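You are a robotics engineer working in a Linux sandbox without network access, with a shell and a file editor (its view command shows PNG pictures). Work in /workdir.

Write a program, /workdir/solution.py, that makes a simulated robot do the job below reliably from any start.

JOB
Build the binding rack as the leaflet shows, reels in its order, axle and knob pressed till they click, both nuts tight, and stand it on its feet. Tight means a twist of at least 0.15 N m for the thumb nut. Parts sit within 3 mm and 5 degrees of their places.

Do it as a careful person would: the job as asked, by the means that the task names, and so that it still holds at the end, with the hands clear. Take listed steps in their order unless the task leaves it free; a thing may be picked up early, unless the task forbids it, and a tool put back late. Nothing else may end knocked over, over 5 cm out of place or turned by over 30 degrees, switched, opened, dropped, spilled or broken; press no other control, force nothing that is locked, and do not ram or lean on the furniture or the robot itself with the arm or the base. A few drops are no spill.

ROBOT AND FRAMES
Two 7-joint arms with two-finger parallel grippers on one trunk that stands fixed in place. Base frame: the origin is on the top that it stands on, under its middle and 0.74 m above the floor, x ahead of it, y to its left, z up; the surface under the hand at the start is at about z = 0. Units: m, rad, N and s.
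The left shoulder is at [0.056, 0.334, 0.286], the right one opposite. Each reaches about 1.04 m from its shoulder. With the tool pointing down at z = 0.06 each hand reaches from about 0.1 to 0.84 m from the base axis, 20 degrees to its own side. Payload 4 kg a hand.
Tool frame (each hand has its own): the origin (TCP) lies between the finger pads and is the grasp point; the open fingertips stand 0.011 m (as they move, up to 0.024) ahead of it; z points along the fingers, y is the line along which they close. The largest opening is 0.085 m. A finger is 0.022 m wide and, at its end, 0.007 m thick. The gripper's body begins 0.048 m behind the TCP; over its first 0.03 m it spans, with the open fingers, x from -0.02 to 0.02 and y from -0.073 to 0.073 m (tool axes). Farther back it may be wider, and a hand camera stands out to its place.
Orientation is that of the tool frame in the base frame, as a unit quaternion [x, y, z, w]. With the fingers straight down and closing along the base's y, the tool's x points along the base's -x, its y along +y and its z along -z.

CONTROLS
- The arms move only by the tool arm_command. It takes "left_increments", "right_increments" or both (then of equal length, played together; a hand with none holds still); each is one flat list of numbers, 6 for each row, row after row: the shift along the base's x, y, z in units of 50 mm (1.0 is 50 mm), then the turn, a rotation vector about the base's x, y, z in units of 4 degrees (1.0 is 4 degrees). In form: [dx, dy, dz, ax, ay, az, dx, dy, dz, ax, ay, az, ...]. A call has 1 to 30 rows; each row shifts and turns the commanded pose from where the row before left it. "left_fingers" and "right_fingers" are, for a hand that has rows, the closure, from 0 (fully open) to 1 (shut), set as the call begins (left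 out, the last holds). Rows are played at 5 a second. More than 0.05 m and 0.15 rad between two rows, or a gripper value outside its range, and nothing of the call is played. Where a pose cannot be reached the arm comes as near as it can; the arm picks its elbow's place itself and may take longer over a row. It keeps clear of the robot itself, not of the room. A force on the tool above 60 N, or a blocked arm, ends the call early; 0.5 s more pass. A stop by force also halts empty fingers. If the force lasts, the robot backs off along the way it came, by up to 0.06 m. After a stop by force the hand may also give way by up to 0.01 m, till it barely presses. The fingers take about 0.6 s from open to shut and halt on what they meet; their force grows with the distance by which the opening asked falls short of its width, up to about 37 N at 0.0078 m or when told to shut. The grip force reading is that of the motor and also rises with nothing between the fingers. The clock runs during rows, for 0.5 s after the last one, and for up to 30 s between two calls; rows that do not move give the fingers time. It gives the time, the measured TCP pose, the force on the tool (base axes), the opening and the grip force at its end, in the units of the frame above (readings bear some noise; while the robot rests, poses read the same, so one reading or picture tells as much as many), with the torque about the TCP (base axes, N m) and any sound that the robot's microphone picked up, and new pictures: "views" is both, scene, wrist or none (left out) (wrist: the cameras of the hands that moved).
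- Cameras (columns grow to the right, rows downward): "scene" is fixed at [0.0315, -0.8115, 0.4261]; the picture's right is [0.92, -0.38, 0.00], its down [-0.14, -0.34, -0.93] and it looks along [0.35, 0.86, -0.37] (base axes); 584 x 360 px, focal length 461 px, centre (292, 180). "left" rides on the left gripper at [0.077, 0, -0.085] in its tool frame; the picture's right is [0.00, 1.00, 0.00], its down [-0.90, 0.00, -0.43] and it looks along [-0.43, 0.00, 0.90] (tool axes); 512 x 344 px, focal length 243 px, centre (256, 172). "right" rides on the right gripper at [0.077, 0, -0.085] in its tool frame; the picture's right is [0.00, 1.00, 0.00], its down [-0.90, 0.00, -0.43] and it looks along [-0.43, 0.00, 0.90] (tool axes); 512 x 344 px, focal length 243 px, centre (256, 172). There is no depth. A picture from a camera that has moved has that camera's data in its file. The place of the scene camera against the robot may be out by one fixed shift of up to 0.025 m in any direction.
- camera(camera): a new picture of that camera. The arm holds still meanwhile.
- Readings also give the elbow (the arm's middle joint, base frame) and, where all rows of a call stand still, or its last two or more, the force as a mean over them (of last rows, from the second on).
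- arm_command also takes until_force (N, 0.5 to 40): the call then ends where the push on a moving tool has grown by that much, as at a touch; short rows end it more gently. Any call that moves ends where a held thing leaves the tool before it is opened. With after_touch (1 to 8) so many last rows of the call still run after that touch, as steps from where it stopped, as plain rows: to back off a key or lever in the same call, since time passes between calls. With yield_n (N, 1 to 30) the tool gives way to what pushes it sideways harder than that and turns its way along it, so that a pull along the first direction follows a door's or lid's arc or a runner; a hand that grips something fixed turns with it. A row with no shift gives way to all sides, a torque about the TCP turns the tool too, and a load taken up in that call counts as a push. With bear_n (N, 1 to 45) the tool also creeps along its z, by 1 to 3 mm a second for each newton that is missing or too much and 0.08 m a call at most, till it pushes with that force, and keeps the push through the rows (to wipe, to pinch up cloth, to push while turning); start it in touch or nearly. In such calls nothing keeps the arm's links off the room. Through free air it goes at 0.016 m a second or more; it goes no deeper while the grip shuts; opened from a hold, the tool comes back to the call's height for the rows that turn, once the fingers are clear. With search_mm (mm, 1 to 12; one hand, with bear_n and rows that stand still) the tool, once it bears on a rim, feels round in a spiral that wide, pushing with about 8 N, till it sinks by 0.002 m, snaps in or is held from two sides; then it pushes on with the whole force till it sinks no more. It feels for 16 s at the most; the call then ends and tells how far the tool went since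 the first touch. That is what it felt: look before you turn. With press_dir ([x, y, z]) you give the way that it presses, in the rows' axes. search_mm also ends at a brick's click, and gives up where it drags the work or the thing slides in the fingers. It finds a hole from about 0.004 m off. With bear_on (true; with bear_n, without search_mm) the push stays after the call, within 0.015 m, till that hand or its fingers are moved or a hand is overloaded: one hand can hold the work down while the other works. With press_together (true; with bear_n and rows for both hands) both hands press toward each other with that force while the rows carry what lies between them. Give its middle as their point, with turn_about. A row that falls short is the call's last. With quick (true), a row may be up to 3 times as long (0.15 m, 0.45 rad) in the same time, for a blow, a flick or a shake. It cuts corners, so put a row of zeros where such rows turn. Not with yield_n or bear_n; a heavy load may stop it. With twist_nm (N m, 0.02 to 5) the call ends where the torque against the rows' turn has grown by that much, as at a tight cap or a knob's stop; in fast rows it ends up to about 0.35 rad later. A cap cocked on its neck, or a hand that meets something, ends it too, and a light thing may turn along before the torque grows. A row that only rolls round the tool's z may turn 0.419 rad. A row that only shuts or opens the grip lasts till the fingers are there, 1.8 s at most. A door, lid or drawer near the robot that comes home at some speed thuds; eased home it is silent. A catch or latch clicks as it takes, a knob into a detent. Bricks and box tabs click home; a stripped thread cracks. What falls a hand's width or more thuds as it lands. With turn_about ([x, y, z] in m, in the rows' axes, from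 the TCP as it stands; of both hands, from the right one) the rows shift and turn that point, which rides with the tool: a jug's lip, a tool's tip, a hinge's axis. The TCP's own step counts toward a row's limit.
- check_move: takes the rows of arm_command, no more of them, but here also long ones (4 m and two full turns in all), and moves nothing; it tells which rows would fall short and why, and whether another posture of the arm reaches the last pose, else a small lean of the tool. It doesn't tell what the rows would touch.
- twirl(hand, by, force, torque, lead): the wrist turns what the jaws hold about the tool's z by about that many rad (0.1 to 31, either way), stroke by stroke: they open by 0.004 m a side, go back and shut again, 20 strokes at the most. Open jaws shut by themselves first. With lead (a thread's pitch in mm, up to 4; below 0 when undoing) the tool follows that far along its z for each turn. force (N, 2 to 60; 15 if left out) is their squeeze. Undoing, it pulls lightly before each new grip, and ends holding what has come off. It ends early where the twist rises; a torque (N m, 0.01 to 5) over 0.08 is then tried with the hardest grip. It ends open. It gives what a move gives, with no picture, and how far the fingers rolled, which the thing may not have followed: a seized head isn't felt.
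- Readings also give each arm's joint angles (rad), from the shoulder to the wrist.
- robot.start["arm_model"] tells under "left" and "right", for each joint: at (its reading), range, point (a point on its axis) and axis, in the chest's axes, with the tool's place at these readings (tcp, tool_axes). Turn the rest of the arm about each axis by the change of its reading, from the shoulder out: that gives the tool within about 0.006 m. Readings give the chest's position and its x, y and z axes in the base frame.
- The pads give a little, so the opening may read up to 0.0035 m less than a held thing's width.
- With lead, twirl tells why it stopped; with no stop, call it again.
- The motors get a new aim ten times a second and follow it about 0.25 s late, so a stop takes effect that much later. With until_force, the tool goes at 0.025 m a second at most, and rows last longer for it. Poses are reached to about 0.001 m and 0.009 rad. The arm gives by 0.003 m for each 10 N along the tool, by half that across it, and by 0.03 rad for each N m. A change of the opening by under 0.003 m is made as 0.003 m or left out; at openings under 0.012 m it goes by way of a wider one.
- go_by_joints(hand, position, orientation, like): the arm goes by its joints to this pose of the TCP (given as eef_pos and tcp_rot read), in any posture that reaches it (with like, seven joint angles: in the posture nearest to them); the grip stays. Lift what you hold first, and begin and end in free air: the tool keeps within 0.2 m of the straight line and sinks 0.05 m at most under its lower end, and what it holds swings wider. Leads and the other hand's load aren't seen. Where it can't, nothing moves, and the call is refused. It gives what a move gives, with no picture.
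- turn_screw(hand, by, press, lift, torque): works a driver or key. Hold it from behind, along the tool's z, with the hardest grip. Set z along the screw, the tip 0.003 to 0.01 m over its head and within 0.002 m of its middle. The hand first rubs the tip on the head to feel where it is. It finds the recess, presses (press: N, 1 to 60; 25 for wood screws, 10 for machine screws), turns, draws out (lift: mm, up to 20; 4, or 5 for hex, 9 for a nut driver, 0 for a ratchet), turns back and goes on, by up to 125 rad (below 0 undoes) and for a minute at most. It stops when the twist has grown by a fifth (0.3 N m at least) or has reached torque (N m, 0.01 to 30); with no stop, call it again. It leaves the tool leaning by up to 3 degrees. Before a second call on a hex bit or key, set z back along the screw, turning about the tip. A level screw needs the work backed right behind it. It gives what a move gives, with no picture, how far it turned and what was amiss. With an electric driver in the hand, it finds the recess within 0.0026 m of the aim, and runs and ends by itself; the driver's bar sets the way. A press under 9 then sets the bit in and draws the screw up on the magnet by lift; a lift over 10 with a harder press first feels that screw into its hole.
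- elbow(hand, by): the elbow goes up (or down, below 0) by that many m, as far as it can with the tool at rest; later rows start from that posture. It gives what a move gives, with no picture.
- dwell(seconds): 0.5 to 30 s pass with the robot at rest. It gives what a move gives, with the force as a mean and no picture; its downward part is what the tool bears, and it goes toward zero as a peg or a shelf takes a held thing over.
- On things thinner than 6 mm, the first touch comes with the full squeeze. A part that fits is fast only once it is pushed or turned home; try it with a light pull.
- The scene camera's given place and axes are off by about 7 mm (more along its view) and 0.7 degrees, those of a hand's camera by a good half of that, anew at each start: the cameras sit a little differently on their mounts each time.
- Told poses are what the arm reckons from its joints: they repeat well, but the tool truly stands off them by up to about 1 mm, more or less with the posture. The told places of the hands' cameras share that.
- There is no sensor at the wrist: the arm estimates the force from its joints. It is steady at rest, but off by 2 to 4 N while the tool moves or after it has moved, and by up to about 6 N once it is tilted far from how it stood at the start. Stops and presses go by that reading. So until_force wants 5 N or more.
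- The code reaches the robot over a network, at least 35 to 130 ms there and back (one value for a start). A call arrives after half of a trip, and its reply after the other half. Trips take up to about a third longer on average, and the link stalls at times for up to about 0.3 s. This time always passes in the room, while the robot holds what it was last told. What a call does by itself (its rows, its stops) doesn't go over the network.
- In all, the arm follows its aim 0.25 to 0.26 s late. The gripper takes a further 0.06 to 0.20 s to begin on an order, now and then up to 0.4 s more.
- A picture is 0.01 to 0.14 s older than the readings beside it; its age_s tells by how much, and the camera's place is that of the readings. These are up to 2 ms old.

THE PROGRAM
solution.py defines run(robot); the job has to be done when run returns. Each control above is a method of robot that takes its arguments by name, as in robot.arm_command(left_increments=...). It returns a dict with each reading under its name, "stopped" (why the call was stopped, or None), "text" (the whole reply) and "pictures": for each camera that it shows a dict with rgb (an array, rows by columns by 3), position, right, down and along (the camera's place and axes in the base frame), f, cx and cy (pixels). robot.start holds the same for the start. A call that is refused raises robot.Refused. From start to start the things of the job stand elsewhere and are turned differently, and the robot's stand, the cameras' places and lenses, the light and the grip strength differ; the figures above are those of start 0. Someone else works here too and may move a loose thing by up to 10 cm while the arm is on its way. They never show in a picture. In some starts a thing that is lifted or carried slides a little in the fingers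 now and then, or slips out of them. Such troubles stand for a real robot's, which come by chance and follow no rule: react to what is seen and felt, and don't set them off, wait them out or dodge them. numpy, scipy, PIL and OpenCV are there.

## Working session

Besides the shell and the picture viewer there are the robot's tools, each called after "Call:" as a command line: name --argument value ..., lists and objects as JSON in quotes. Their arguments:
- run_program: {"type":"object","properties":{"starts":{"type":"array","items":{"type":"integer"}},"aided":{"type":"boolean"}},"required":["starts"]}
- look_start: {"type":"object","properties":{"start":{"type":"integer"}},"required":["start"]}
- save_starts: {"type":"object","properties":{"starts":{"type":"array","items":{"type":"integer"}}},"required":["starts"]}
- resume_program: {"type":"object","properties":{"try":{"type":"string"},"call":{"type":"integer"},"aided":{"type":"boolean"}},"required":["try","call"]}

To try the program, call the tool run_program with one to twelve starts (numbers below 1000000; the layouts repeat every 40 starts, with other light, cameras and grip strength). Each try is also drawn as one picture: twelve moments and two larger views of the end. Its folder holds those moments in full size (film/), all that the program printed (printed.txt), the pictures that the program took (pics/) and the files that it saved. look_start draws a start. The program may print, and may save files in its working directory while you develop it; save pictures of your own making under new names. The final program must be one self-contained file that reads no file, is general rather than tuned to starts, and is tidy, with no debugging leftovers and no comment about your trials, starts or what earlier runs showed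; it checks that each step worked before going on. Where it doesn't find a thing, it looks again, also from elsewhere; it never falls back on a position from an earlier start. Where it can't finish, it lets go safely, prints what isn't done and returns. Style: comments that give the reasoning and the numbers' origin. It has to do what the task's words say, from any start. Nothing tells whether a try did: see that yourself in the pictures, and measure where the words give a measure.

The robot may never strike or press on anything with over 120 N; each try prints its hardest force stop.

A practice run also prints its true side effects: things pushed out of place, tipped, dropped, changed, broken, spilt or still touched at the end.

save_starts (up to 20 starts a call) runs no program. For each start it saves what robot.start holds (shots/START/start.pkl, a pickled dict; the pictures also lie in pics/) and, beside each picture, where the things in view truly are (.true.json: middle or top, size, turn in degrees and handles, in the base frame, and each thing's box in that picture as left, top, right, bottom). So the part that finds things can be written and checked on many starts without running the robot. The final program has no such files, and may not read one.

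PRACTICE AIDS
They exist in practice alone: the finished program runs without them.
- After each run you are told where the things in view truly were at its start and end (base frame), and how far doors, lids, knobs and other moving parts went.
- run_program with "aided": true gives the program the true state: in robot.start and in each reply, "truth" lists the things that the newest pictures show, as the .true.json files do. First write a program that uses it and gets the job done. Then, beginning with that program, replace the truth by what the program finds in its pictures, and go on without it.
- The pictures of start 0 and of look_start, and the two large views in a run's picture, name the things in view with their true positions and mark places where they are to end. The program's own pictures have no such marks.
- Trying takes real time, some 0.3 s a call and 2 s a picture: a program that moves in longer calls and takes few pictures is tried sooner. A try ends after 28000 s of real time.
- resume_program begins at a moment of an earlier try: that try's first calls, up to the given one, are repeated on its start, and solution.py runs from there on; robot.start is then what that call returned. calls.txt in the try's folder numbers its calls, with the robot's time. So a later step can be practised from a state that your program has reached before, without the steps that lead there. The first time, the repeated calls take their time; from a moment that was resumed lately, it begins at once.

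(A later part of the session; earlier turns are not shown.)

```bash
cd /workdir && cat src/h_look.py; cat exp/dev.py; cat exp/drop.py
```

```text
# ------------------------------------------------------------------- keeping track of things
# A tour of the bench: hand, the point looked at, and the camera's heading in degrees. The
# headings differ widely, which is what tells a camera's mount error from a thing's place.
# The right arm goes first, since the left one may stand close by a wall not yet seen.
TOUR = [('right', (0.42, 0.10), -90), ('right', (0.18, -0.15), 0), ('right', (0.30, -0.45), 90),
        ('right', (0.48, -0.25), -135), ('left', (0.33, 0.0), 90), ('left', (0.13, 0.22), 0),
        ('left', (0.48, 0.36), -90), ('left', (0.20, 0.50), -45)]
# Play in the fingers, in level axes with y along their closing. Mostly a thing sits as it was
# taken, which is known better than one view can tell. Its weight can pull it some way down
# the pads, and a knock can shift or turn it between them.
SNUG = np.array([0.0006, 0.0004, 0.0006, 0.005, 0.012, 0.005])
SLID = np.array([0.0008, 0.0005, 0.005, 0.005, 0.015, 0.005])
KNOCKED = np.array([0.005, 0.0005, 0.005, 0.005, 0.15, 0.005])


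class Lookout(Hands):
    """Finds the things of the job, and finds them again."""

    def __init__(self, robot):
        super().__init__(robot)
        self.order, self.homes = None, {}
        self.fixtures = np.vstack([MAST] + [arm.column for arm in self.arms.values()])

    def all(self, kind):
        return [thing for thing in self.things if thing.kind == kind]

    def look_at(self, hand, point, side, distance=0.52):
        """A view of a point on the bench from about this heading, or None if out of reach."""
        point = np.append(np.minimum(point[:2], self.corner - 0.12), 0)
        sides = side + np.radians([0, 20, -20, 40, -40, 70, -70])
        options = [(cost + 8 * more, poses, tag) for more in (0, 0.06)
                   for cost, poses, tag in self.view_options(point, distance + more, sides, (0.0, 0.25))]
        return self.look(hand) if self.reach(self.ways(hand, options)) else None

    def survey(self):
        """Find the walls and all things, read the leaflet, and calibrate the cameras."""
        views = [self.view(hand, self.robot.start['pictures'][hand]) for hand in HANDS]
        for shift in ((0, 0), (-0.06, 0.06), (0.06, -0.06)):
            for hand, point, side in TOUR:
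                self.corner = np.array([old if new is None else new
                                        for old, new in zip(self.corner, find_corner(views))])
                view = self.look_at(hand, np.add(point, shift), np.radians(side) + 8 * shift[0])
                views += [view] if view else []
            self.things = identify(views, self.corner, self.fixtures) or []
            self.order = self.things and read_leaflet(views, self.all('leaflet')[0])
            if self.order:
                break
            # Something may have been moved meanwhile, so the next tour counts alone.
            views = views[-1:]
        else:
            raise Trouble('not all parts were found, or the leaflet could not be read')
        self.floor = 0.0
        self.find_homes()

    def find_homes(self):
        """Each hand waits high up on its own side, as far out as the wall allows."""
        for hand, sign in zip(HANDS, (1, -1)):
            options = [(10 * k / 8, [Pose(self.arms[hand].shoulder * (1, 1, 0) + 0.25 * level(a) + 0.45 * Z,
                                          tool_axes(a))], None)
                       for k, a in enumerate(sign * np.radians(np.arange(45, -46, -15)))]
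            self.homes[hand] = self.ways(hand, options, others=np.zeros((0, 4)))[0]

    def at_home(self, hand):
        """The arm's spheres when it is out of the other one's way."""
        return self.arms[hand].body(self.homes[hand].q, self.opening(hand))

    def go_home(self, hand):
        if np.abs(self.joints(hand) - self.homes[hand].q).max() > 0.3 and not self.reach([self.homes[hand]]):
            raise Trouble(f'the {hand} arm found no way back')

    def measure(self, view, thing):
        """Correct the pose of a thing that is not held; None if it is out of view."""
        found = refit([view], thing, self.things)
        if found is False:
            # It may have gone with what it sits on.
            thing.lost = (thing.carrier or thing).lost = True
            raise Trouble(f'the {thing.name} is no longer where it was')
        return found

    def measure_hold(self, view, hand):
        """Correct the pose of the held thing in the fingers, where it shows."""
        thing, tool = self.held[hand], self.pose(hand)
        guesses = ([(thing.pose, SNUG, 0.07)] + [(thing.pose.raised(-dz), SLID, 0.07) for dz in (0, 0.006, 0.012)]
                   + [(thing.pose, KNOCKED, 0.2)])
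        refit([view], thing, [], guesses, lying(tool.p, heading(tool.R[:, 1]) + np.pi / 2))
        self.hold[hand] = tool.inverse() @ thing.pose

    def free_hands(self, point):
        """The empty hands, the one on this point's side first."""
        return [hand for hand in HANDS[::1 if point[1] > 0 else -1] if self.held[hand] is None]

    def look_round(self, point, distance, count=3):
        """Views of a point from headings that lie at least 60 degrees apart."""
        views = []
        for hand in self.free_hands(point):
            self.go_home(other(hand))
            self.set_opening(hand, FULL_OPENING)
            options = [(2 * abs(lean) + 8 * more, poses, None) for more in (0, 0.08) for lean in (0.0, 0.3, -0.3)
                       for _, poses, _ in self.view_options(
                           point, distance + more, np.radians(np.arange(0, 360, 30)), [lean])]
            while len(views) < count:
                fresh = [option for option in options
                         if all(abs(wrap(option[1][0].yaw - view.tool.yaw)) > 1 for view in views)]
                if not self.reach(self.ways(hand, fresh)):
                    break
                views.append(self.look(hand))
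            if len(views) == count:
                break
        return views

    def searches(self, point):
        """Ever wider searches round a point, as views and the corners of what they cover."""
        low, high = self.corner - (BENCH_DEPTH, BENCH_WIDTH), self.corner - 0.005
        point = np.append(point[:2].clip(low + 0.05, high - 0.05), 0.02)
        for distance, reach in ((0.34, 0.17), (0.5, 0.4)):
            yield self.look_round(point, distance), (point[:2] - reach).clip(min=low), (point[:2] + reach).clip(max=high)
        views = []
        for hand, spot, side in TOUR:
            hand = hand if self.held[hand] is None else other(hand)
            self.go_home(other(hand))
            views += filter(None, [self.look_at(hand, spot, np.radians(side), 0.46)])
        yield views, low, high

    def spot(self, thing, places, views, low, high):
        """Seek a thing in some views: at these places (carrier, seat), else anywhere. Tells if it was found."""
        known = [t for t in self.things if not t.lost and t.carrier is not thing]
        before, shares = (thing.carrier, thing.seat), []
        for carrier, seat in places:
            thing.put_on(carrier, seat)
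            refit(views, carrier or thing, known + thing.riders)
            shares.append((support(views, thing, known + thing.riders), carrier, thing.seat))
        share, carrier, seat = max(shares, key=lambda entry: entry[0], default=(0, None, None))
        thing.put_on(*before)
        askew = False
        if share < least_share(thing) + 0.05:
            found = views and Search(views, low, high, thing, known, self.fixtures).result()
            if not found:
                return False
            carrier, (seat, askew) = None, found
            # What seems to lie askew right at one of the seats does sit there.
            middle = thing.height / 2 * Z
            for apart, *place in sorted(((np.linalg.norm((c.pose @ s).at(middle) - seat.at(middle)), c, s)
                                         for c, s in places if c), key=lambda entry: entry[0])[:1]:
                if apart < 0.006:
                    (carrier, seat), askew = place, False
        thing.put_on(carrier, seat)
        thing.askew = askew
        return True

    def stay_high(self):
        """While something tall is astray, the hands go straight up and then stay above it."""
        self.floor = OVER_ALL
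        for hand in sorted(HANDS, key=lambda hand: -self.pose(hand).p[2]):
            lowest = np.append(spheres_of(filter(None, [self.held[hand]]))[:, 2], self.pose(hand).p[2]).min() - 0.06
            if lowest < OVER_ALL:
                self.rows(hand, [[0, 0, (OVER_ALL - lowest) / 15, 0, 0, 0]] * 15)
                self.check_hold(hand)

    def find(self, thing, places=()):
        """Find a lost thing. What only a wide search shows is looked at again from close by."""
        if thing.kind in ('frame', 'holder', 'axle'):
            self.stay_high()
        thing.lost, thing.askew, found = True, False, False
        for wide, search in enumerate(self.searches(thing.middle)):
            if self.spot(thing, places, *search):
                found = True
                if not wide or self.spot(thing, places, *next(self.searches(thing.middle))):
                    break
        if not found:
            raise Trouble(f'the {thing.name} is nowhere to be seen')
        thing.lost, self.floor = False, 0.0




# ---- development harness
import pickle as _pk, time as _tm
np.set_printoptions(precision=4, suppress=True, linewidth=170)
_LOG=open('dev.txt','w'); _VIEWS=open('views.pkl','wb'); _N=[0]; _T0=_tm.time()
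_print=print
def dbg(*a): _print(*a,file=_LOG,flush=True)
_call=Hands.call
def _call2(self,control,**k):
    _N[0]+=1
    try: st=_call(self,control,**k)
    except Exception as e: dbg(_N[0],'REFUSED',control,e); raise
    h=k.get('hand') or ('left' if 'left_increments' in k else 'right'); o=self.reading
    ex=[l[:150] for l in o['text'].split('\n') if not l.startswith(('left_','right_','chest','t:','left joints','right joints'))]
    n=len(k.get(h+'_increments',[]))//6
    ex=[e for e in ex if e]
    if n==1 and len(k)==1 and not ex: return st
    dbg(' ',_N[0],'t%.0f'%o['t'],'r%.0f'%(_tm.time()-_T0),control[:5],h[0],n or '',{a:(round(b,2) if isinstance(b,float) else b) for a,b in k.items() if a not in('hand','position','orientation','like') and 'incr' not in a} or '',np.array(o[h+'_eef_pos']),'F',np.array(o[h+'_ft_force']),'w',o[h+'_gripper_width'],('dq %.2f'%np.abs(np.array(k['like'])-self.joints(h)).max()) if 'like' in k else '',ex or '')
    return st
Hands.call=_call2
_K={'frame':'rack frame','spacer':'spacer ring','reel':'binding reel','sleeve':'rail sleeve','cheek':'end cheek','axle':'reel axle','nut':'thumb nut','knob':'axle knob','holder':'rail holder'}
def _mid(t): return t.pose.at((0,-0.033,0.1075)) if t.kind=='frame' else t.middle
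_vinit=View.__init__
def _vinit2(self,picture,mount,tool,opening,parts):
    _vinit(self,picture,mount,tool,opening,parts)
    import sys; f=sys._getframe(1); st=[]
    while f and len(st)<5: st.append(f.f_code.co_name); f=f.f_back
    hand=sys._getframe(1).f_locals.get('hand'); H=sys._getframe(1).f_locals.get('self')
    things=[(t.kind,t.name,t.pose.p,t.pose.R,t.lost) for t in getattr(H,'things',[])]
    self.n=_N[0]
    for tr in (getattr(getattr(H,'robot',None),'_truth',None) or []) if things else []:
        c=[t for t in H.things if _K.get(t.kind)==tr['name'] and t.kind!='holder']
        if c:
            e,t=min(((_mid(t)-tr['centre'],t) for t in c),key=lambda x:np.linalg.norm(x[0]))
            if np.linalg.norm(e)>(0.004 if t in H.held.values() else 0.008): dbg('    OFF v%d'%_N[0],tr['name'],tr['centre'],'tilt',tr['tilt'],'nearest',t.name,(e*1000).round(0),'held' if t in H.held.values() else '','lost' if any(t.lost for t in c) else '')
    _pk.dump(dict(n=_N[0],hand=hand,corner=getattr(H,'corner',None),carriers=[t.carrier and H.things.index(t.carrier) for t in getattr(H,'things',[])],stack=st,picture=picture,mount=mount.copy(),p=tool.p,R=tool.R,opening=opening,parts=parts,things=things,truth=getattr(getattr(H,'robot',None),'_truth',None)),_VIEWS); _VIEWS.flush()
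View.__init__=_vinit2
class _Robot:
    def __init__(s,r): s._r=r; s._truth=r.start.get('truth')
    def __getattr__(s,a): return getattr(s._r,a)
    def camera(s,**k):
        _N[0]+=1; o=s._r.camera(**k); s._truth=o.get('truth'); return o
    def check_move(s,**k):
        _N[0]+=1; return s._r.check_move(**k)
def _true(H,thing):
    K={'frame':'rack frame','spacer':'spacer ring','reel':'binding reel','sleeve':'rail sleeve','cheek':'end cheek','axle':'reel axle','nut':'thumb nut','knob':'axle knob','holder':'rail holder'}
    m=_mid(thing)
    c=[t for t in getattr(H.robot,'_truth',None) or [] if t['name']==K[thing.kind]]
    if not c: return ''
    t=min(c,key=lambda t:np.linalg.norm(t['centre']-m))
    return 'est-true %s tilt %s'%(((m-t['centre'])*1000).round(1),t.get('tilt'))+(' dyaw %.1f'%np.degrees(wrap(thing.pose.yaw-np.radians(t['yaw']))) if thing.kind in BOARDS else '')
_last=[]
_fit=fit
def fit(*a,**k):
    _last.append(_fit(*a,**k)); return _last[-1]
def _wrap(name,get):
    f=getattr(Lookout,name)
    def g(self,view,x,*a,**k):
        t=get(self,x); p=t.pose; _last.clear(); r='LOST'
        try: r=f(self,view,x,*a,**k); return r
        finally: dbg('   ',name,'v%d'%view.n,t.name,r,' '.join('%d/%.2f'%l[0] for l in _last),'moved',((t.middle-(p@t.pose.inverse()).at(t.middle))*1000).round(1),'turn',np.degrees(to_rotvec(t.pose.R@p.R.T)).round(1),_true(self,t))
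    setattr(Lookout,name,g)
_wrap('measure',lambda s,x:x); _wrap('measure_hold',lambda s,x:s.held[x])
def _trace(cls,name,before=None,after=None):
    f=getattr(cls,name)
    def g(self,*a,**k):
        if before: dbg('==',name,*before(self,*a,**k))
        c=_tm.process_time(); r=f(self,*a,**k)
        if after: dbg('   ',name,'->',*after(self,r,*a,**k),'cpu %.0f'%(_tm.process_time()-c))
        return r
    setattr(cls,name,g)
_trace(Handler,'take',lambda s,t,w:(t.name,t.pose.p,w.hand,'lean %.0f'%np.degrees(w.tag.lean),'side %.0f'%np.degrees(heading(w.poses[-1].R[:,0])),'cost %.2f'%w.cost))
_trace(Handler,'feel_in',lambda s,h,top:('SHORT',s.held[h].name,s.held[h].pose.p,top),lambda s,r,h,top:(r,s.held[h].pose.p))
_trace(Handler,'lower',None,lambda s,r,h,pl:(s.held[h].name,'off seat',((s.held[h].pose.p-pl.pose.p)*1000).round(1)))
_trace(Handler,'put_down',lambda s,h:(h,s.held[h].name))
_trace(Lookout,'find',lambda s,t,pl=():(t.name,t.pose.p,len(pl)),lambda s,r,t,pl=():(t.middle,'tilt %.0f'%np.degrees(np.arccos(np.clip(t.pose.R[2,2],-1,1))),'ASKEW' if t.askew else '',t.carrier and t.carrier.name,_true(s,t)))
_trace(Search,'best',None,lambda s,r,g,pl:(len(g),'bench' if pl is ON_BENCH else 'any','%.2f'%r[0],r[1] and r[1].at(s.thing.height/2*Z)))
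_trace(Handler,'rescue',lambda s,t:(t.name,t.middle,t.mishaps),lambda s,r,t:(r,))
_trace(Handler,'spare_place',None,lambda s,r,*a:(r and (r.carrier and r.carrier.name,r.seat.p,r.seat.R[:,2].round(1)),))
_trace(RackHandler,'reach_round',lambda s,w:(w.hand,'lean %.0f'%np.degrees(w.tag.lean),w.tag.pose.p,'cost %.2f'%w.cost,'route',len(w.poses),'frame',s.frame.pose.p,'yaw %.0f'%np.degrees(s.frame.pose.yaw)))
_trace(Job,'make_room',lambda s,w,th:([t.name for t in th],),lambda s,r,w,th:())
_trace(RackHandler,'wrench',None,lambda s,r,h,n,*a:(r,'turns %.2f'%(n.turned/2/np.pi)))
_trace(RackHandler,'screw_plans',None,lambda s,r,n:([(round(c,2),h.hand,t[0].tag) for c,h,t in r[:4]],))
def print(*a): _print(*a); dbg('PRINT',*a)
import io as _io, base64 as _b64, zlib as _zl, types as _ty, traceback as _tb
class _P(_pk.Pickler):
    def persistent_id(s,o):
        if isinstance(o,Pose):
            for k,(_,seat) in enumerate(STEPS):
                if o is seat: return 'STEP%d'%k
        if isinstance(o,(type,_ty.FunctionType)) and globals().get(o.__name__) is o and o.__module__==Pose.__module__: return o.__name__
class _U(_pk.Unpickler):
    def persistent_load(s,n): return STEPS[int(n[4:])][1] if n.startswith('STEP') else globals()[n]
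def ckpt(job,label='',**extra):
    d={k:v for k,v in job.__dict__.items() if k not in('robot',)}
    d['reading']={k:v for k,v in job.reading.items() if k not in('pictures','truth')}
    with open('ck_%d.pkl'%_N[0],'wb') as f: _P(f).dump((d,extra))
    dbg('## ckpt',_N[0],label)
def _ck(cls,name):
    if not hasattr(cls,name): return
    f=getattr(cls,name)
    def g(self,*a,**k):
        ckpt(self,name+' %d'%self.done); return f(self,*a,**k)
    setattr(cls,name,g)
for _n in ('step','lower','tighten','stand_up','press_home','find_lost_'): _ck(Job,_n)
_STATE=None
def experiment(job,extra): job.build()
_run=run
def run(robot):
    _pk.dump({k:v for k,v in robot.start.items() if k!='pictures'},open('start.pkl','wb'))
    try:
        if _STATE:
            d,extra=_U(_io.BytesIO(_zl.decompress(_b64.b64decode(_STATE[1])))).load(); _N[0]=_STATE[0]
            job=Job.__new__(Job); job.__dict__.update(d); job.robot=_Robot(robot)
            if not hasattr(job,'done'):
                job.done=len(job.frame.riders); job.fast=set(job.frame.riders[:1]); job.way_out=dict.fromkeys(HANDS)
                for k,r in enumerate(job.frame.riders): r.seat=STEPS[k][1]
            for t in job.things: t.__dict__.setdefault('turned',0.0); t.__dict__.setdefault('askew',False); t.__dict__.setdefault('mishaps',0)
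            job.__dict__.setdefault('cleared',set())
            experiment(job,extra)
        else: _run(_Robot(robot))
    except Exception: dbg(_tb.format_exc(limit=-3)); print('EXC',_tb.format_exc().splitlines()[-1])
    finally: dbg('real %.0f s, cpu %.0f s'%(_tm.time()-_T0,_tm.process_time()))

# ---- experiment: let parts fall on purpose, and recover them
TRIES=5
def _build(self):
    rng=np.random.default_rng(int(abs(self.frame.pose.p[0])*1e5))
    if rng.random()<0.5:
        for _ in range(3): self.persist(self.step)
    gone=[]
    for cycle in range(14):
        if _tm.time()-_T0>2300: break
        kind=rng.choice(['spacer','reel','sleeve','nut','knob','cheek','axle'],p=[.25,.17,.25,.15,.08,.05,.05])
        c=[t for t in self.all(kind) if t.carrier is not self.frame]
        if not c: continue
        part=c[rng.integers(len(c))]
        dbg('#### cycle',cycle,part.name)
        try:
            self.sort_out()
            hand=self.fetch(self.plans([part],Place(None,self.free_poses(part)[0].raised(0.05))))
            if not hand: dbg('#### no plan'); continue
            way=None
            for _ in range(12):
                near=[t for t in self.things if t is not part and t.carrier is None and t.kind!='leaflet']
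                o=self.frame if rng.random()<0.45 else near[rng.integers(len(near))]
                xy=flat(o.middle)+flat(rng.normal(0,0.035,3))
                z=0.23 if o is self.frame else rng.uniform(0.07,0.2)
                ways=self.put_ways(hand,part,self.hold[hand],part.gripped+SPARE_OPENING,Place(None,lying(xy+z*Z,rng.uniform(0,6))))
                way=self.reach(ways)
                if way: break
            if way: self.move(hand,way.poses[1]); self.move(hand,way.poses[2])
            dbg('#### drop',part.name,'over',o.name,part.middle)
            self.rows(hand,[[*flat(rng.normal(0,0.004,3)),0,0,0]]*2,**{hand+'_fingers':float(np.clip(1-(part.gripped+0.012)/FULL_OPENING,0,1))})
            self.held[hand]=None; part.lost=True
            ckpt(self,'dropped',part=part)
            def task():
                if part.kind=='axle': place=Place(self.all('holder')[0],HOLDER_SEATS[0][1],AXLE_STUB,0.006); plans=lambda: self.plans([part],place)
                else: place=Place(None,self.free_poses(part)[0]); plans=lambda: self.plans([part],place)
                if part.kind=='sleeve':
                    holder=self.all('holder')[0]
                    seats=[s for f,s in HOLDER_SEATS if f=='sleeve' and all(r.seat.distance(s)[0]>0.01 for r in holder.riders)]
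                    if part.carrier is holder: return
                    place=Place(holder,seats[0],PEG_TOP-HOLDER_H,0.006)
                if part.kind=='axle' and part.carrier: return
                for _ in range(4):
                    if h:=self.fetch(plans()):
                        self.lower(h,place); self.let_go(h,place); self.measure(self.look(h),part); return
                    self.make_room(lambda: any(plans()),[part])
                raise Trouble('cannot be taken')
            self.persist(task)
            dbg('#### OK',part.name)
        except (Trouble,self.robot.Refused) as e:
            dbg('#### FAILED',part.name,e)
            if any(self.held.values()): break
            for t in [t for t in self.things if t.lost]:
                if t.kind in ('frame','holder'): return
                t.put_on(None,t.pose); self.things.remove(t)
            for t in self.things: t.askew=False
            self.floor=0.0
Job.build=_build
```

```bash
cd /workdir && cat src/i_handle.py
```

```text
# ----------------------------------------------------------------------- taking and placing
# How far above a thing's underside the fingertips end. The axle is held so deep that the
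# palm is right over its end, and can push it.
GRIP_LOW = {'spacer': 0.0018, 'reel': 0.005, 'sleeve': 0.060, 'nut': 0.003, 'knob': 0.005,
            'axle': 0.143, 'frame': 0.0025, 'cheek': 0.0025}
# Leans of the hand in degrees, first the usual ones. At 38 the wrist clears the shaft while
# the camera, underneath, still clears the bench. Below 0 the camera is on top.
USUAL_LEANS = {'axle': (0,), 'cheek': (0, 25, -25), 'nut': (0, 38), 'knob': (0, 38)}
MORE_LEANS = (48, 28, 18, 9, -12, -25, -40, -60)
SPARE_OPENING = 0.014
TOUCH = 7.0      # N; the force reading is off by up to 4 N while the arm moves


class Grip:
    """One way for the fingers to hold a thing: the tool's pose in the thing's own frame.

    The upright through point runs through the middle of the pads' square ends.
    """

    def __init__(self, kind, lean, point=(0, 0, 0), side=0, width=None, low=None):
        self.lean, self.width = np.radians(lean), width or 2 * TURNED[kind][0]
        R = tool_axes(np.radians(side), self.lean)
        height = (low or GRIP_LOW[kind]) + FINGER_HALF * (np.cos(self.lean) + abs(np.sin(self.lean)))
        self.pose = Pose(point + height * Z - R[:, 2] * (finger_reach(self.width) - FINGER_HALF), R)
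        self.opening = self.width + SPARE_OPENING


def grips(thing, leans):
    """Round parts are taken across; the cheek across its stem, or across one end of its bar."""
    if thing.kind == 'cheek':
        stem = [((0, -0.035, 0), side, 2 * STEM_HALF) for side in (90, -90)]
        bar = [((x, RODS[0, 1], 0), side, BAR_TOP - FOOT) for x in (-0.038, 0.038) for side in (0, 180)]
        return [Grip('cheek', lean, *place) for lean in leans for place in stem + bar]
    if not thing.fallen:
        return [Grip(thing.kind, lean) for lean in leans]
    # On a fallen part the pads' corners (16 mm from their middle) have to stay off the bench.
    # That leaves a flat ring little pad, unless they reach past its underside.
    point = max(0, 0.0172 - TURNED[thing.kind][0]) * X
    low = {'spacer': -0.003, 'nut': -0.002, 'knob': 0.001, 'axle': 0.1}.get(thing.kind)
    return [Grip(thing.kind, lean, point, low=low) for lean in leans if lean > 30]


def rescue_grips(thing):
    """(cost, grip) for a part however it lies: the fingers close level, with little to spare."""
    if thing.kind == 'cheek':
        return [(abs(grip.lean), grip) for grip in grips(thing, (0, 25, -25, 45, -45))]
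    (radius, height, _), axis = TURNED[thing.kind], thing.pose.R[:, 2]
    tilt, along, long = np.hypot(*axis[:2]), np.degrees(heading(axis)), height > 0.05
    # Within 20 degrees of upright it is taken from any side; as near to its edge, also by its faces.
    sides = [(side, 2 * radius) for side in (range(0, 360, 10) if tilt < 0.34 else (along, along + 180))]
    sides += [(along + side, height) for side in (90, -90) if tilt > 0.94 and not long]
    depth = radius if long and tilt > 0.5 else radius * tilt + height / 2 * abs(axis[2])
    found = []
    for (side, width), lean, shift in itertools.product(sides, (0, 18, -18, 35, -35, 50, -50, -65), (0, 0.5, -0.5, 1, -1)):
        point = thing.middle + shift * (0.4 * height * axis if long else 0.008 * level(np.radians(side)))
        grip = Grip(thing.kind, lean, point - depth * Z, side, width, max(0.002, depth - FINGER_HALF))
        grip.pose, grip.opening = thing.pose.inverse() @ grip.pose, width + 0.008
        found.append((0.5 * abs(grip.lean) + 0.3 * abs(shift), grip))
    return found


def approaches(at):
    """(cost, poses) that lead to a grip, through a pose to look from and one just over it.

    Under something, or close by it, a leaning hand can also come in at a slant.
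    """
    near, nearer = at.raised(0.045), at.raised(0.012)
    return [(0, [near.moved(0.085 * Z + 0.05 * backward(at)), near, at]),
            (0.6, [nearer.moved(-0.12 * at.R[:, 2]), nearer, at])][:1 + (at.R[2, 2] > -0.9)]


def spins(kind):
    """The turns about its axis that leave a thing as it is."""
    return [lying(0 * Z, yaw) for yaw in np.radians(np.arange(0, 360, 15) if kind in TURNED else [0])]


def backward(tool):
    """The level part of the way from the fingers to the wrist."""
    return flat(-tool.R[:, 2])


class Place:
    """Where a part is to go: a seat on a carrier, or (None) a pose on the bench.

    rise is how far over that seat it meets the shaft or hole that it goes onto. It is
    there once it has come down to within slack of the seat.
    """

    def __init__(self, carrier, seat, rise=0.0, slack=0.008):
        self.carrier, self.seat, self.rise, self.slack = carrier, seat, rise, slack

    @property
    def pose(self):
        return self.carrier.pose @ self.seat if self.carrier else self.seat


class Handler(Lookout):
    """Takes parts up and puts them down, looking before each touch."""

    def take_ways(self, hand, thing, grip):
        """Ways to a grip on a part, from any side that is as good as another."""
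        alike = [thing.pose @ spin for spin in spins(thing.kind)]
        if thing.fallen:
            alike = [thing.pose] + [flipped(thing.pose, thing)] * (thing.kind not in ONE_WAY)
        options = [(cost, poses, grip) for pose in alike
                   for cost, poses in approaches(pose @ grip.pose)[:1 if thing.carrier else 2]]
        return self.ways(hand, options, opening=grip.opening, load=(thing, grip.pose.inverse()),
                         mate=thing.carrier, others=self.at_home(other(hand)))

    def put_ways(self, hand, thing, hold, opening, place):
        """Ways through a pose to look from, one over the place, and the place itself."""
        options = []
        for spin in spins(thing.kind):
            at = place.pose @ spin @ hold.inverse()
            near = at.raised(place.rise + 0.018)
            # Fingers that do not close level would let a part roll off the lower one.
            options += [(cost + 5 * abs(at.R[2, 1]), [near.moved(0.02 * Z + back * backward(at)), near, at], None)
                        for cost, back in ((0, 0.12), (0.5, 0.03)) if at.R[2, 2] < -0.3]
        return self.ways(hand, options, opening=opening, load=(thing, hold), mate=place.carrier,
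                         others=self.at_home(other(hand)))

    def leads_to(self, way):
        """Whether a path leads to the start of a way, with both arms setting out from home."""
        room = self.room(way.hand, way.tag.opening, others=self.at_home(other(way.hand)) + (0, 0, 0, 0.02))
        return room.path(self.homes[way.hand].q, way.q) is not None

    def plans(self, parts, place):
        """Yield (part, way to take it) for grips that also serve at the place, the best first."""
        for leans in (USUAL_LEANS.get(parts[0].kind, (38, 0)), MORE_LEANS):
            ranked, puts = [], {}
            for hand, part in itertools.product(HANDS, parts):
                for k, grip in enumerate(grips(part, leans)):
                    key = hand, k, part.fallen
                    if key not in puts:
                        puts[key] = self.put_ways(hand, part, grip.pose.inverse(), grip.opening, place)
                    ranked += [(puts[key][0].cost + way.cost + abs(grip.lean) + part.fallen + 0.3 * rank, part, way)
                               for rank, way in enumerate(puts[key] and self.take_ways(hand, part, grip)[:3])]
            for _, part, way in sorted(ranked, key=lambda entry: entry[0])[:8]:
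                if self.leads_to(way):
                    yield part, way

    def approach(self, way):
        """Bring an empty hand to the start of a way, with the other one out of the way; False if it cannot."""
        self.go_home(other(way.hand))
        self.set_opening(way.hand, way.tag.opening)
        if self.travel(way.hand, way.q):
            return True
        self.go_home(way.hand)
        return self.travel(way.hand, way.q)

    def fetch(self, plans):
        """Take a part by the first plan that the arm can follow; gives the hand, or None."""
        for part, way in plans:
            if self.approach(way):
                self.take(part, way)
                return way.hand
        return None

    def take(self, thing, way):
        hand, grip, expected, middle = way.hand, way.tag, thing.pose, thing.middle
        self.way_out[hand] = grip.opening, way.poses[1].p[2], way.poses[0]
        for stage in (1, 2):
            self.measure(self.look(hand), thing)
            if np.linalg.norm(thing.middle - middle) > 0.012:
                raise Trouble(f'the {thing.name} has been moved')
            # A round part has a heading worth following only where it lies level.
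            headed = thing.kind in BOARDS or thing.fallen and not thing.askew
            pose = thing.pose if headed else expected.moved(thing.middle - middle)
            _, near, at = (pose @ expected.inverse() @ planned for planned in way.poses)
            self.move(hand, near if stage == 1 else at.raised(0.012))
        if self.move(hand, at, step=0.004, touch=TOUCH + 3):
            thing.lost = True
            raise Trouble(f'the fingers met something at the {thing.name}')
        self.settle(hand, at)
        self.close_on(hand, thing, grip)
        thing.put_on(None, at @ grip.pose.inverse())
        thing.askew = False
        self.held[hand], self.hold[hand] = thing, self.pose(hand).inverse() @ thing.pose
        self.withdraw(hand)

    def close_on(self, hand, thing, grip, opening=0):
        self.set_opening(hand, opening)
        thing.gripped = self.opening(hand)
        if not -0.004 < thing.gripped - grip.width < 0.003:
            # A nut that is a turn or more down its thread can only stray with the frame.
            (thing.carrier if thing.turned > 2 * np.pi else thing).lost = True
            raise Trouble(f'the fingers did not close on the {thing.name}')

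    def tool_for(self, hand, target):
        """The tool's pose, nearest to how it stands, that has the held thing at a target."""
        thing = self.held[hand]
        R = swing(thing.pose.R[:, 2], target.R[:, 2]) @ thing.pose.R if thing.kind in TURNED else target.R
        return Pose(target.p, R) @ self.hold[hand].inverse()

    def bring(self, hand, place):
        """Carry the held part to where it can be lowered onto a place, and measure both."""
        thing = self.held[hand]
        opening = thing.gripped + SPARE_OPENING
        self.go_home(other(hand))
        for _ in range(3):
            hold, target = self.hold[hand], place.pose
            way = self.reach(self.put_ways(hand, thing, hold, opening, place))
            if not way:
                raise Trouble(f'no free way leads to the place for the {thing.name}')
            view = self.look(hand)
            self.measure_hold(view, hand)
            if place.carrier:
                self.measure(view, place.carrier)
            # The way holds good for small changes only.
            changes = np.array([hold.distance(self.hold[hand]), target.distance(place.pose)])
            if (changes < (0.005, 0.06)).all():
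                break
        self.way_out[hand] = opening, way.poses[1].p[2], way.poses[0]

    def lower(self, hand, place):
        """Lower the held part onto a place until it rests there, feeling for the way in."""
        self.bring(hand, place)
        thing, target = self.held[hand], place.pose
        at = self.tool_for(hand, target)
        self.move(hand, at.raised(place.rise + 0.018))
        if not self.move(hand, at.raised(place.rise + 0.005), step=0.005, touch=TOUCH):
            self.settle(hand, at.raised(place.rise + 0.005), self.hold[hand].p)
        for _ in range(6):
            down = thing.pose.p[2] - target.p[2] + place.slack + 0.002
            if not self.move(hand, self.pose(hand).raised(-down), step=0.005, touch=TOUCH):
                break
            short = thing.pose.p[2] - target.p[2]
            if short < place.slack:
                return
            if not place.rise or short > place.rise + 0.01 or not self.feel_in(hand, short > place.rise - 0.006):
                break
        thing.mishaps += 1
        raise Trouble(f'the {thing.name} does not come to rest in its place')

    def feel_in(self, hand, on_top):
        """Hop the held part about on the rim that stopped it; tells whether it sank in.

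        The doubt about the hole is a cloud of guesses. A miss discounts those near it, and
        the next hop aims where most are left. On top of a shaft, aims were off by 1.2 mm
        along the camera's heading and 0.6 mm across it, and a hole takes from 0.8 mm off.
        Farther down, at the shoulder under a rod's thread, there is less of both.
        """
        thing = self.held[hand]
        rim, yaw = thing.middle, thing.pose.yaw
        # The cheek's turn counts by how far it moves its holes.
        lever = RODS[1, 0] if thing.kind == 'cheek' else 0.0
        spread, catch = ((0.0016, 0.001, 0.013 * lever), 0.0008) if on_top else ((0.0007, 0.0007, 0.008 * lever), 0.0005)
        guesses = lying(0 * Z, self.pose(hand).yaw).at(np.random.default_rng(0).normal(size=(1500, 3)) * spread)
        near, odds = np.linalg.norm(guesses[:, None] - guesses, axis=2) < catch, np.ones(len(guesses))
        for hop in range(24):
            here = flat(thing.middle - rim) + wrap(thing.pose.yaw - yaw) * lever * Z
            odds[np.linalg.norm(guesses - here, axis=1) < catch] *= 0.1
            change = guesses[(near @ odds).argmax()] - here
            spin = change[2] / lever * Z if lever else 0 * Z
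            shift = flat(change) + np.cross(spin, self.pose(hand).p - thing.middle)
            # Aiming 2.5 mm under the rim presses on it with some 6 N.
            rows = np.outer([0.004 if hop else 0.0015, 0.002, 0, -0.004, -0.002, 0], [0, 0, 1, 0, 0, 0])
            rows[1] += [*shift, *spin]
            stopped = self.rows(hand, rows)
            self.check_hold(hand)
            if stopped or thing.middle[2] < rim[2] - 0.0014:
                return not stopped
        return False

    def let_go(self, hand, place):
        thing = self.held[hand]
        self.held[hand] = None
        thing.put_on(place.carrier, place.seat)
        self.heard.clear()
        self.withdraw(hand)
        if 'thud' in self.heard:
            thing.lost = True
            raise Trouble(f'the {thing.name} fell when it was let go')

    def free_poses(self, thing):
        """Empty places for a thing in the part of the bench that is easy to work on, the best first."""
        others = np.vstack([self.fixtures, spheres_of(
            t for t in self.things if t is not thing and t.carrier is not thing and not t.lost)])
        others = others[others[:, 2] < TIP_Z + 0.05]
        yaws = np.radians(np.arange(0, 360, 45)) if thing.kind in BOARDS else [0]
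        middle, own = flat(thing.pose.local(thing.middle)), own_balls(thing.kind)[::3]
        ranked = []
        for spot, yaw in itertools.product(plane_grid(np.arange(0.2, 0.5, 0.04),
                                                      np.arange(-0.3, 0.4, 0.05)).reshape(-1, 3), yaws):
            pose = lying(spot, yaw) @ Pose(-middle)
            apart = np.linalg.norm(pose.at(own[:, :3])[:, None, :2] - others[:, :2], axis=2)
            gap = min((apart - own[:, 3:] - others[:, 3]).min(), (self.corner - spot[:2]).min() - 0.1)
            if gap > 0.015:
                # Room round it counts most; the frame should not be moved far either.
                effort = np.dot(thing.pose.distance(pose), (1, 0.04)) * (thing.kind == 'frame')
                ranked.append((np.linalg.norm(spot - (0.33, 0.03, 0)) - 3 * min(gap, 0.09) + effort, pose))
        poses = []
        for _, pose in sorted(ranked, key=lambda entry: entry[0]):
            if all(np.dot(pose.distance(better), (1, 0.1)) > 0.06 for better in poses):
                poses.append(pose)
        return poses

    def spare_place(self, hand, thing, hold, opening):
        """A place to be rid of a part that is held like this, or None.

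        Sleeves and the axle go back into the holder, unless their hold is in doubt. On the
        bench a part is to stand, or else to lie; a few mm are left for fingertips under it.
        """
        holder, kind = self.all('holder')[0], thing.kind
        seats = [Place(holder, seat, AXLE_STUB if kind == 'axle' else PEG_TOP - HOLDER_H, 0.006)
                 for fits, seat in HOLDER_SEATS if fits == kind
                 and all(rider.seat.distance(seat)[0] > 0.01 for rider in holder.riders)]
        attitudes = [Pose()] * (kind != 'axle') + [flipped(Pose(), thing)] * (kind in TURNED and kind not in ONE_WAY)
        spots = self.free_poses(thing)[:8]
        places = [Place(None, spot.raised(0.004) @ attitude, slack=0.03) for spot in spots for attitude in attitudes]
        if kind in TURNED:
            places += [Place(None, lying(spot.p + 0.004 * Z, yaw) @ resting_poses(kind, True)[0], slack=0.03)
                       for spot in spots for yaw in np.radians(np.arange(0, 360, 60))]
        return next((place for place in (seats + places if thing.mishaps < 2 else places + seats)
                     if self.put_ways(hand, thing, hold, opening, place)), None)

    def put_down(self, hand):
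        """Get rid of the held part, and see how it comes to lie."""
        thing = self.held[hand]
        place = self.spare_place(hand, thing, self.hold[hand], thing.gripped + SPARE_OPENING)
        if not place:
            raise Trouble(f'there is no place to put the {thing.name} down')
        self.lower(hand, place)
        self.let_go(hand, place)
        if not place.carrier:
            self.find(thing)

    def rescue(self, thing):
        """Take a part out of an awkward spot by any grip at all, and put it in the open; False if none serves."""
        ways, choice = [], rescue_grips(thing)
        # After a mishap, chance makes for another grip.
        dice = np.random.default_rng(thing.mishaps).uniform(0, 0.2 * min(thing.mishaps, 4), len(choice))
        for hand, opening in itertools.product(HANDS, {grip.opening for _, grip in choice}):
            options = [(cost + luck + more, poses, grip) for (cost, grip), luck in zip(choice, dice)
                       for more, poses in approaches(thing.pose @ grip.pose) if grip.opening == opening]
            ways += self.ways(hand, options, opening=opening, mate=thing, snug=True, others=self.at_home(other(hand)))
        for way in sorted(ways, key=lambda way: way.cost)[:12]:
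            if self.leads_to(way) and self.spare_place(way.hand, thing, way.tag.pose.inverse(), way.tag.width + SPARE_OPENING):
                thing.mishaps += 2
                if self.fetch([(thing, way)]):
                    self.put_down(way.hand)
                    return True
        return False
```

```bash
cd /workdir && cat src/j_rack.py; cat off.py tmp/ed.py
```

```text
# ------------------------------------------------------------------- handling the rack itself
# Seats on the frame. The axle's collar ends 3 mm over the board; a spacer and a reel add 40 mm.
AXLE_SEAT = Pose((BOARD - AXLE_STUB) * Z)
SPACER_SEATS = [Pose((BOARD + COLLAR_H + 0.04 * k) * Z) for k in range(5)]
REEL_SEATS = [seat.raised(TURNED['spacer'][1]) for seat in SPACER_SEATS[:4]]
SLEEVE_SEATS = [Pose(rod + (BOARD + k * TURNED['sleeve'][1]) * Z) for k in (0, 1) for rod in RODS]
CHEEK_SEAT = Pose((BOARD + 2 * TURNED['sleeve'][1]) * Z)
NUT_SEATS = [Pose(rod + CHEEK_SEAT.p + BOARD * Z) for rod in RODS]
KNOB_SEAT = CHEEK_SEAT.raised(BOARD)
NUT_TURNS = 6    # from where its thread catches down to the cheek: 6 mm at a pitch of 1 mm


def side_grips(kind, point, headings, leans, **options):
    """Grips on the rack by a hand that leans over to one of these headings (degrees)."""
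    return [Grip(kind, lean, point, toward + 180 * (lean < 0), **options) for toward in headings for lean in leans]


# Grips in the frame's own axes. A reel is held from the stem's side, a sleeve from outside.
REEL_GRIPS = [grip for seat in REEL_SEATS[1:3]
              for grip in side_grips('reel', seat.p, range(0, 181, 20), (55, 68, -55, -68), low=0.001)]
SLEEVE_GRIPS = [side_grips('sleeve', rod + 0.05 * Z, range(first, first + 161, 20), (55, 68, -55, -68), low=0.01)
                for rod, first in zip(RODS, (130, -110))]
BAR_GRIPS = [grip for sign in (-1, 1) for grip in side_grips(
    'frame', (0.06 * sign, RODS[0, 1], 0), [90 - 90 * sign], (38, 48, -62), width=BAR_TOP - FOOT)]
STEM_GRIPS = [grip for y in (-0.035, -0.01) for grip in side_grips(
    'frame', y * Y, [90], (0, 20, 40, -1, -20, -40, -60), width=2 * STEM_HALF)]
ROD_GRIPS = [Grip('rod', lean, rod, side, low=low) for rod in RODS for side in range(0, 360, 30)
             for lean, low in ((0, 0.165), (38, 0.10))]
NUT_GRIP = Grip('nut', 0, low=0.0045)
# The finished rack hangs level from the middle of its end cheek.
TOP_GRIPS = [Grip('cheek', lean, CHEEK_SEAT.p - 0.035 * Y, side, 2 * STEM_HALF)
             for lean in (0, 20, -20) for side in (90, -90)]


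def tipped(pose, degrees):
    """The rack's pose when it is tipped over its feet's edge; at 90 it stands on them."""
    return pose @ Pose(FOOT * Y, turn(X, np.radians(degrees))) @ Pose(-FOOT * Y)


class RackHandler(Handler):
    """Holds, shifts and tips the frame with all that is on it, and turns the nuts."""

    @property
    def frame(self):
        return self.all('frame')[0]

    def route_ways(self, hand, grips, route):
        """Ways that come straight in to a grip, take the frame through some poses, and go out again."""
        options = []
        for grip in grips:
            out = grip.pose @ Pose(-0.11 * Z)
            options.append((0, [route[0] @ out] + [pose @ grip.pose for pose in route] + [route[-1] @ out], grip))
        room = dict(opening=grips[0].opening, others=self.at_home(other(hand)))
        clear = self.room(hand, **room).line_clearance(*sample_lines([poses[:2] for _, poses, _ in options]))
        return self.ways(hand, [option for option, gap in zip(options, clear) if gap > 0],
                         without=self.frame, **room)

    def moves(self, grips, route, limit=np.inf):
        """The best ways of either hand, up to a cost, to take the frame along a route if nothing stands on that."""
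        others = [self.fixtures, spheres_of(t for t in self.things if self.frame not in (t, t.carrier))]
        for a, b in zip(route, route[1:]):
            for share in np.linspace(0, 1, 2 + int(np.dot(a.distance(b), (1, 0.15)) / 0.02))[1:]:
                with supposing(self.frame, a.toward(b, share)):
                    places = spheres_of([self.frame])[:, :2]
                    if room_taken(self.frame, others, 0.002) or (places > self.corner - 0.02).any() \
                            or (places < self.corner - (BENCH_DEPTH, BENCH_WIDTH) + 0.05).any():
                        return []
        ways = [way for hand in HANDS for way in self.route_ways(hand, grips, route) if way.cost < limit]
        return list(itertools.islice(filter(self.leads_to, sorted(ways, key=lambda way: way.cost)[:6]), 2))

    def reach_round(self, way):
        """From the start of a way, measure the rack and put the open fingers round it."""
        hand, grip, expected = way.hand, way.tag, self.frame.pose
        self.measure(self.look(hand), self.frame)
        if np.dot(self.frame.pose.distance(expected), (1, 0.1)) > 0.012:
            raise Trouble('the frame has been moved')
        at = self.frame.pose @ grip.pose
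        self.way_out[hand] = grip.opening, 0, at @ Pose(-0.11 * Z)
        self.move(hand, at @ Pose(-0.06 * Z))
        if self.move(hand, at, step=0.005, touch=TOUCH + 3):
            self.frame.lost = True
            raise Trouble('the fingers met something at the frame')
        self.settle(hand, at)

    def move_rack(self, ways):
        """Take the frame along its route by the best way that a path leads to; False if none."""
        way = next(filter(self.approach, ways), None)
        if not way:
            return False
        hand, grip = way.hand, way.tag
        self.reach_round(way)
        self.close_on(hand, self.frame, grip)
        self.held[hand], self.hold[hand] = self.frame, grip.pose.inverse()
        # The rack's small correction since the planning applies to its whole route.
        correction = self.pose(hand) @ way.poses[1].inverse()
        correction = lying(flat(correction.p), correction.yaw)
        try:
            for pose in way.poses[2:-2]:
                self.move(hand, correction @ pose, step=0.01)
            self.move(hand, (correction @ way.poses[-2]).raised(0.002), step=0.01)
            self.move(hand, self.pose(hand).raised(-0.006), step=0.002, touch=TOUCH + 3)
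        except Trouble:
            self.frame.lost = True
            raise
        finally:
            self.held[hand] = None
            self.way_out[hand] = grip.opening, 0, self.pose(hand) @ Pose(-0.11 * Z)
        self.frame.pose = correction @ way.poses[-2] @ grip.pose.inverse()
        self.withdraw(hand)
        self.measure(self.look(hand), self.frame)
        return True

    def shifts(self, pose):
        """Ways to bring the lying frame to a pose.

        Bare or finished it is carried just over the bench or what lies on that, so that a
        slip does no harm. With loose parts on it, it is slid.
        """
        start, riders = self.frame.pose, self.frame.riders
        carries = [] if riders else itertools.product((STEM_GRIPS, ROD_GRIPS), (0.006, 0.04))
        for grips, lift in [(TOP_GRIPS, 0.006)] if riders and riders[-1].kind == 'knob' else carries:
            route = [start] + [start.toward(pose, share).raised(lift) for share in (0, 0.5, 1)] + [pose]
            if ways := self.moves(grips, route):
                return ways
        return self.moves(BAR_GRIPS, [start, pose])

    def tippings(self, limit):
        return self.moves(REEL_GRIPS, [tipped(self.frame.pose, degrees) for degrees in range(0, 91, 15)], limit)

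    def screw_plans(self, nut):
        """(cost, way to hold the rack, ways to turn the nut with the other hand).

        On its own the rack turns along before a nut is tight. A hold on a reel or on the
        other rod keeps it back. A stroke of three quarters of a turn is best: what the nut
        sits off the pads' middle then lies across them, and the next grip takes it out.
        """
        plans, options = [], []
        for stroke, spin in itertools.product((4.5, 3.0, 1.5), spins('nut')[::2]):
            at = nut.pose @ spin @ NUT_GRIP.pose
            rolled = [at @ lying(0 * Z, stroke * k / 3) for k in range(4)]
            options.append((0.5 * (4.5 - stroke), [at.raised(0.05)] + rolled, stroke))
        far_rod = int(np.linalg.norm(nut.seat.p[:2] - RODS[:, :2], axis=1).argmax())
        for hand in HANDS:
            holds = [way for grips in (REEL_GRIPS, SLEEVE_GRIPS[far_rod])
                     for way in self.route_ways(hand, grips, [self.frame.pose])]
            tried = []
            for hold in sorted(holds, key=lambda way: way.cost + self.slipperiness(way, nut)):
                if len(tried) < 6 and all(np.linalg.norm(hold.poses[0].p - p) > 0.06 for p in tried):
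                    tried.append(hold.poses[0].p)
                    body = self.arms[hand].body(hold.q_end, hold.tag.opening) + [0, 0, 0, 0.01]
                    turns = self.ways(other(hand), options, opening=NUT_GRIP.opening, mate=self.frame, others=body)
                    plans += [(hold.cost + way.cost, hold, turns) for way in turns[:1]]
        return sorted(plans, key=lambda plan: plan[0] + self.slipperiness(plan[1], nut))

    @staticmethod
    def slipperiness(hold, nut):
        """A cost for a hold that the rack, turning about the nut, would slide along and not push on."""
        tool = hold.poses[1]
        return 1.5 * (tool.R[:, 1] @ unit(flat(tool.p - nut.pose.p))) ** 2

    def screw(self, nut, plans):
        """Turn a nut down and tighten it by the best plan that paths lead to; False if none."""
        for _, hold, turns in plans[:4]:
            if not self.approach(hold):
                continue
            self.reach_round(hold)
            hand = other(hold.hand)
            self.set_opening(hand, NUT_GRIP.opening)
            way = self.reach(turns)
            if way:
                self.measure(self.look(hand), self.frame)
                at = Pose(nut.pose.at(NUT_GRIP.pose.p), way.poses[1].R)
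                self.way_out[hand] = NUT_GRIP.opening, way.poses[0].p[2], way.poses[0]
                if self.move(hand, at, step=0.005, touch=TOUCH + 3):
                    raise Trouble('the fingers met something at the nut')
                self.turn_tight(hand, nut, at, way.tag, hold)
                self.withdraw(hand)
                self.go_home(hand)
            self.withdraw(hold.hand)
            if way:
                return True
        return False

    def turn_tight(self, hand, nut, at, stroke, hold):
        """Spin a nut down and tighten it, in strokes that begin at the pose at.

        While it runs freely the other hand stays open, so that the rack can centre itself
        under the turning fingers.
        """
        stopped = None
        while not stopped and nut.turned + stroke < (NUT_TURNS - 0.2) * 2 * np.pi:
            with self.stroke(hand, nut, at, 0):
                stopped = self.roll(hand, stroke, twist_nm=0.6)
        self.close_on(hold.hand, self.frame, hold.tag)
        while not self.wrench(hand, nut, at, stroke):
            if nut.turned > (NUT_TURNS + 3) * 2 * np.pi:
                nut.lost = True
                raise Trouble('the nut turns and turns without getting tight')
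        if nut.turned < (NUT_TURNS - 0.5) * 2 * np.pi:
            raise Trouble('the nut sticks before it is down')

    def wrench(self, hand, nut, at, stroke):
        """One slow stroke on a nut; tells whether that got it tight.

        The arm's torque reading is too rough to tell. But the nut is an octagon, so fingers
        that turn further than it are forced apart by its corners. Asked for 6 mm less than
        its width they squeeze with 28 N, and on flats 10 mm long it takes 0.28 N m to force
        them, and more with friction. The job asks for 0.15 N m.
        """
        with self.stroke(hand, nut, at, 0.018):
            least = self.opening(hand)
            for _ in range(int(stroke / 0.2)):
                if stopped := self.roll(hand, 0.2):
                    raise Trouble(f'the {hand} hand was {stopped}')
                least = min(least, self.opening(hand))
                if self.opening(hand) > least + 0.00055:
                    return True
        return False

    @contextlib.contextmanager
    def stroke(self, hand, nut, at, opening):
        """Grip a nut for turning; afterwards count its turn, let go and roll back."""
        self.settle(hand, at)
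        self.close_on(hand, nut, NUT_GRIP, opening)
        # A light push makes the thread catch, and leaves room for the nut's way down.
        self.rows(hand, [[0, 0, -0.0015, 0, 0, 0]])
        yield
        rolled = (at.yaw - self.pose(hand).yaw + 0.1) % (2 * np.pi) - 0.1
        nut.turned += rolled
        self.set_opening(hand, NUT_GRIP.opening)
        self.roll(hand, -rolled)


import sys; sys.path.insert(0,'/workdir')
from tools import *
from lib import *
import lib, time
np.set_printoptions(precision=4,suppress=True,linewidth=170)
def views_of(d, calibrated=False):
    mounts={h:np.zeros(6) for h in HANDS}; V=[]
    D=dumps(d+'/views.pkl')
    for i,r in enumerate(D):
        h=r['hand'] or HANDS[i%2]
        v=View(r['picture'],r['mount'] if calibrated else mounts[h],Pose(r['p'],r['R']),r['opening'],r['parts']); v.hand=h; v.rec=r; V.append(v)
    return V,mounts
SURV={int(d.split('start')[1]):d for d in sorted(glob.glob('/workdir/runs/009_*')+glob.glob('/workdir/runs/010_*'))}
KIND={'rack frame':'frame','spacer ring':'spacer','binding reel':'reel','rail sleeve':'sleeve','end cheek':'cheek','reel axle':'axle','thumb nut':'nut','axle knob':'knob'}
def true_things(tr):
    T=[]
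    for t in tr:
        k=KIND.get(t['name'])
        if not k: continue
        P=lying([*t['centre'][:2],t['foot_top_z'][0]],np.radians(t['yaw']))
        if k in('frame','cheek'): P=P@Pose((0,0.033,0))
        T.append(Thing(k,P))
    return T
def draw(v,things,k=3,crop=None,scene=None):
    im=cv2.resize(v.rgb,None,fx=k,fy=k,interpolation=cv2.INTER_CUBIC)
    for t in things:
        if t.kind=='leaflet': p=t.balls()[:,:3]; s=v.sees(p)
        else:
            p=t.outline(v.camera.p)[0]
            s=v.sees(p,np.vstack([o.balls() for o in (scene or things) if o is not t and o is not t.carrier]+[np.zeros((0,4))]))
        for u,ok in zip((v.project(p)+0.5)*k-0.5,s):
            if abs(u).max()<5000: cv2.circle(im,(int(round(u[0])),int(round(u[1]))),1,(0,255,0) if ok else (255,0,0),-1)
    return im
import mock
def world(s,cls):
    c,T=pickle.load(open('/workdir/tmp/worlds.pkl','rb'))[s]
    J=cls(mock.Mock(lib,s)); J.corner=c; J.floor=0.0
    J.things=[Thing(k,Pose(p,R),col) for k,col,p,R in T]
    h=J.all('holder')[0]
    for t in J.all('axle')+J.all('sleeve'): t.put_on(h,h.pose.inverse()@t.pose)
    J.order=list(REEL_HUES)
    J.find_homes()
    return J
import io
class _U(pickle.Unpickler):
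    def persistent_load(s,n): return STEPS[int(n[4:])][1] if n.startswith("STEP") else getattr(lib,n)
def job_at(run,n):
    d,extra=_U(open('/workdir/runs/%s/ck_%d.pkl'%(run,n),'rb')).load()
    J=Job.__new__(Job); J.__dict__.update(d); s=int(run.split('start')[1])
    M=mock.Mock(lib,s%40); M.arms=J.arms; M.o=dict(J.reading); M.q={h:J.joints(h) for h in HANDS}; M.o['stopped']=None; M.o['text']=''; J.robot=M
    for t in J.things: t.__dict__.setdefault('askew',False); t.__dict__.setdefault('mishaps',0)
    J.__dict__.setdefault('cleared',set())
    return J,extra
def random_world(seed,cls):
    W=pickle.load(open('/workdir/tmp/worlds.pkl','rb')); rng=np.random.default_rng(seed); S=sorted(W)
    s=S[rng.integers(len(S))]; J=world(s,cls); F=J.fixtures[J.fixtures[:,2]<0.06]
    def gap(a,B):
        A=a.balls(); return (np.linalg.norm(A[:,None,:2]-B[:,:2],axis=2)-A[:,3:]-B[:,3]).min()
    placed=J.all('leaflet')
    for kind in ('holder','frame','cheek','reel','spacer','nut','knob'):
        pool=[(np.append(c,0)-Thing(k,Pose(p,R)).middle,Pose(p,R).yaw) for c,T in W.values() for k,col,p,R in T if k==kind]
        for t in J.all(kind):
            for n in range(10000):
                d,yaw=pool[rng.integers(len(pool))]
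                xy=J.corner-d[:2]+rng.normal(0,0.015 if kind=='holder' else 0.04+n*1e-4,2)
                t.pose=lying(0*Z,yaw if kind=='holder' else rng.uniform(0,7)); t.pose=t.pose.moved(flat(np.append(xy,0)-t.middle))
                b=t.balls()[:,:2]
                if gap(t,spheres_of(placed))>0.02 and gap(t,F)>0.012 and (b<J.corner-0.04).all() and (b>J.corner-(0.74,1.08)).all(): break
            placed.append(t)
    return J
_world=world
def world(s,cls,_r=[0]):
    if s<1000: return _world(s,cls)
    return random_world(s,cls)
def rep(f,a,b):
    s=open('/workdir/src/'+f).read(); assert s.count(a)==1,(f,a,s.count(a)); open('/workdir/src/'+f,'w').write(s.replace(a,b))
def between(f,a,b,new):
    s=open('/workdir/src/'+f).read(); i=s.index(a); j=s.index(b,i) if b else len(s); open('/workdir/src/'+f,'w').write(s[:i]+new+s[j:])
```

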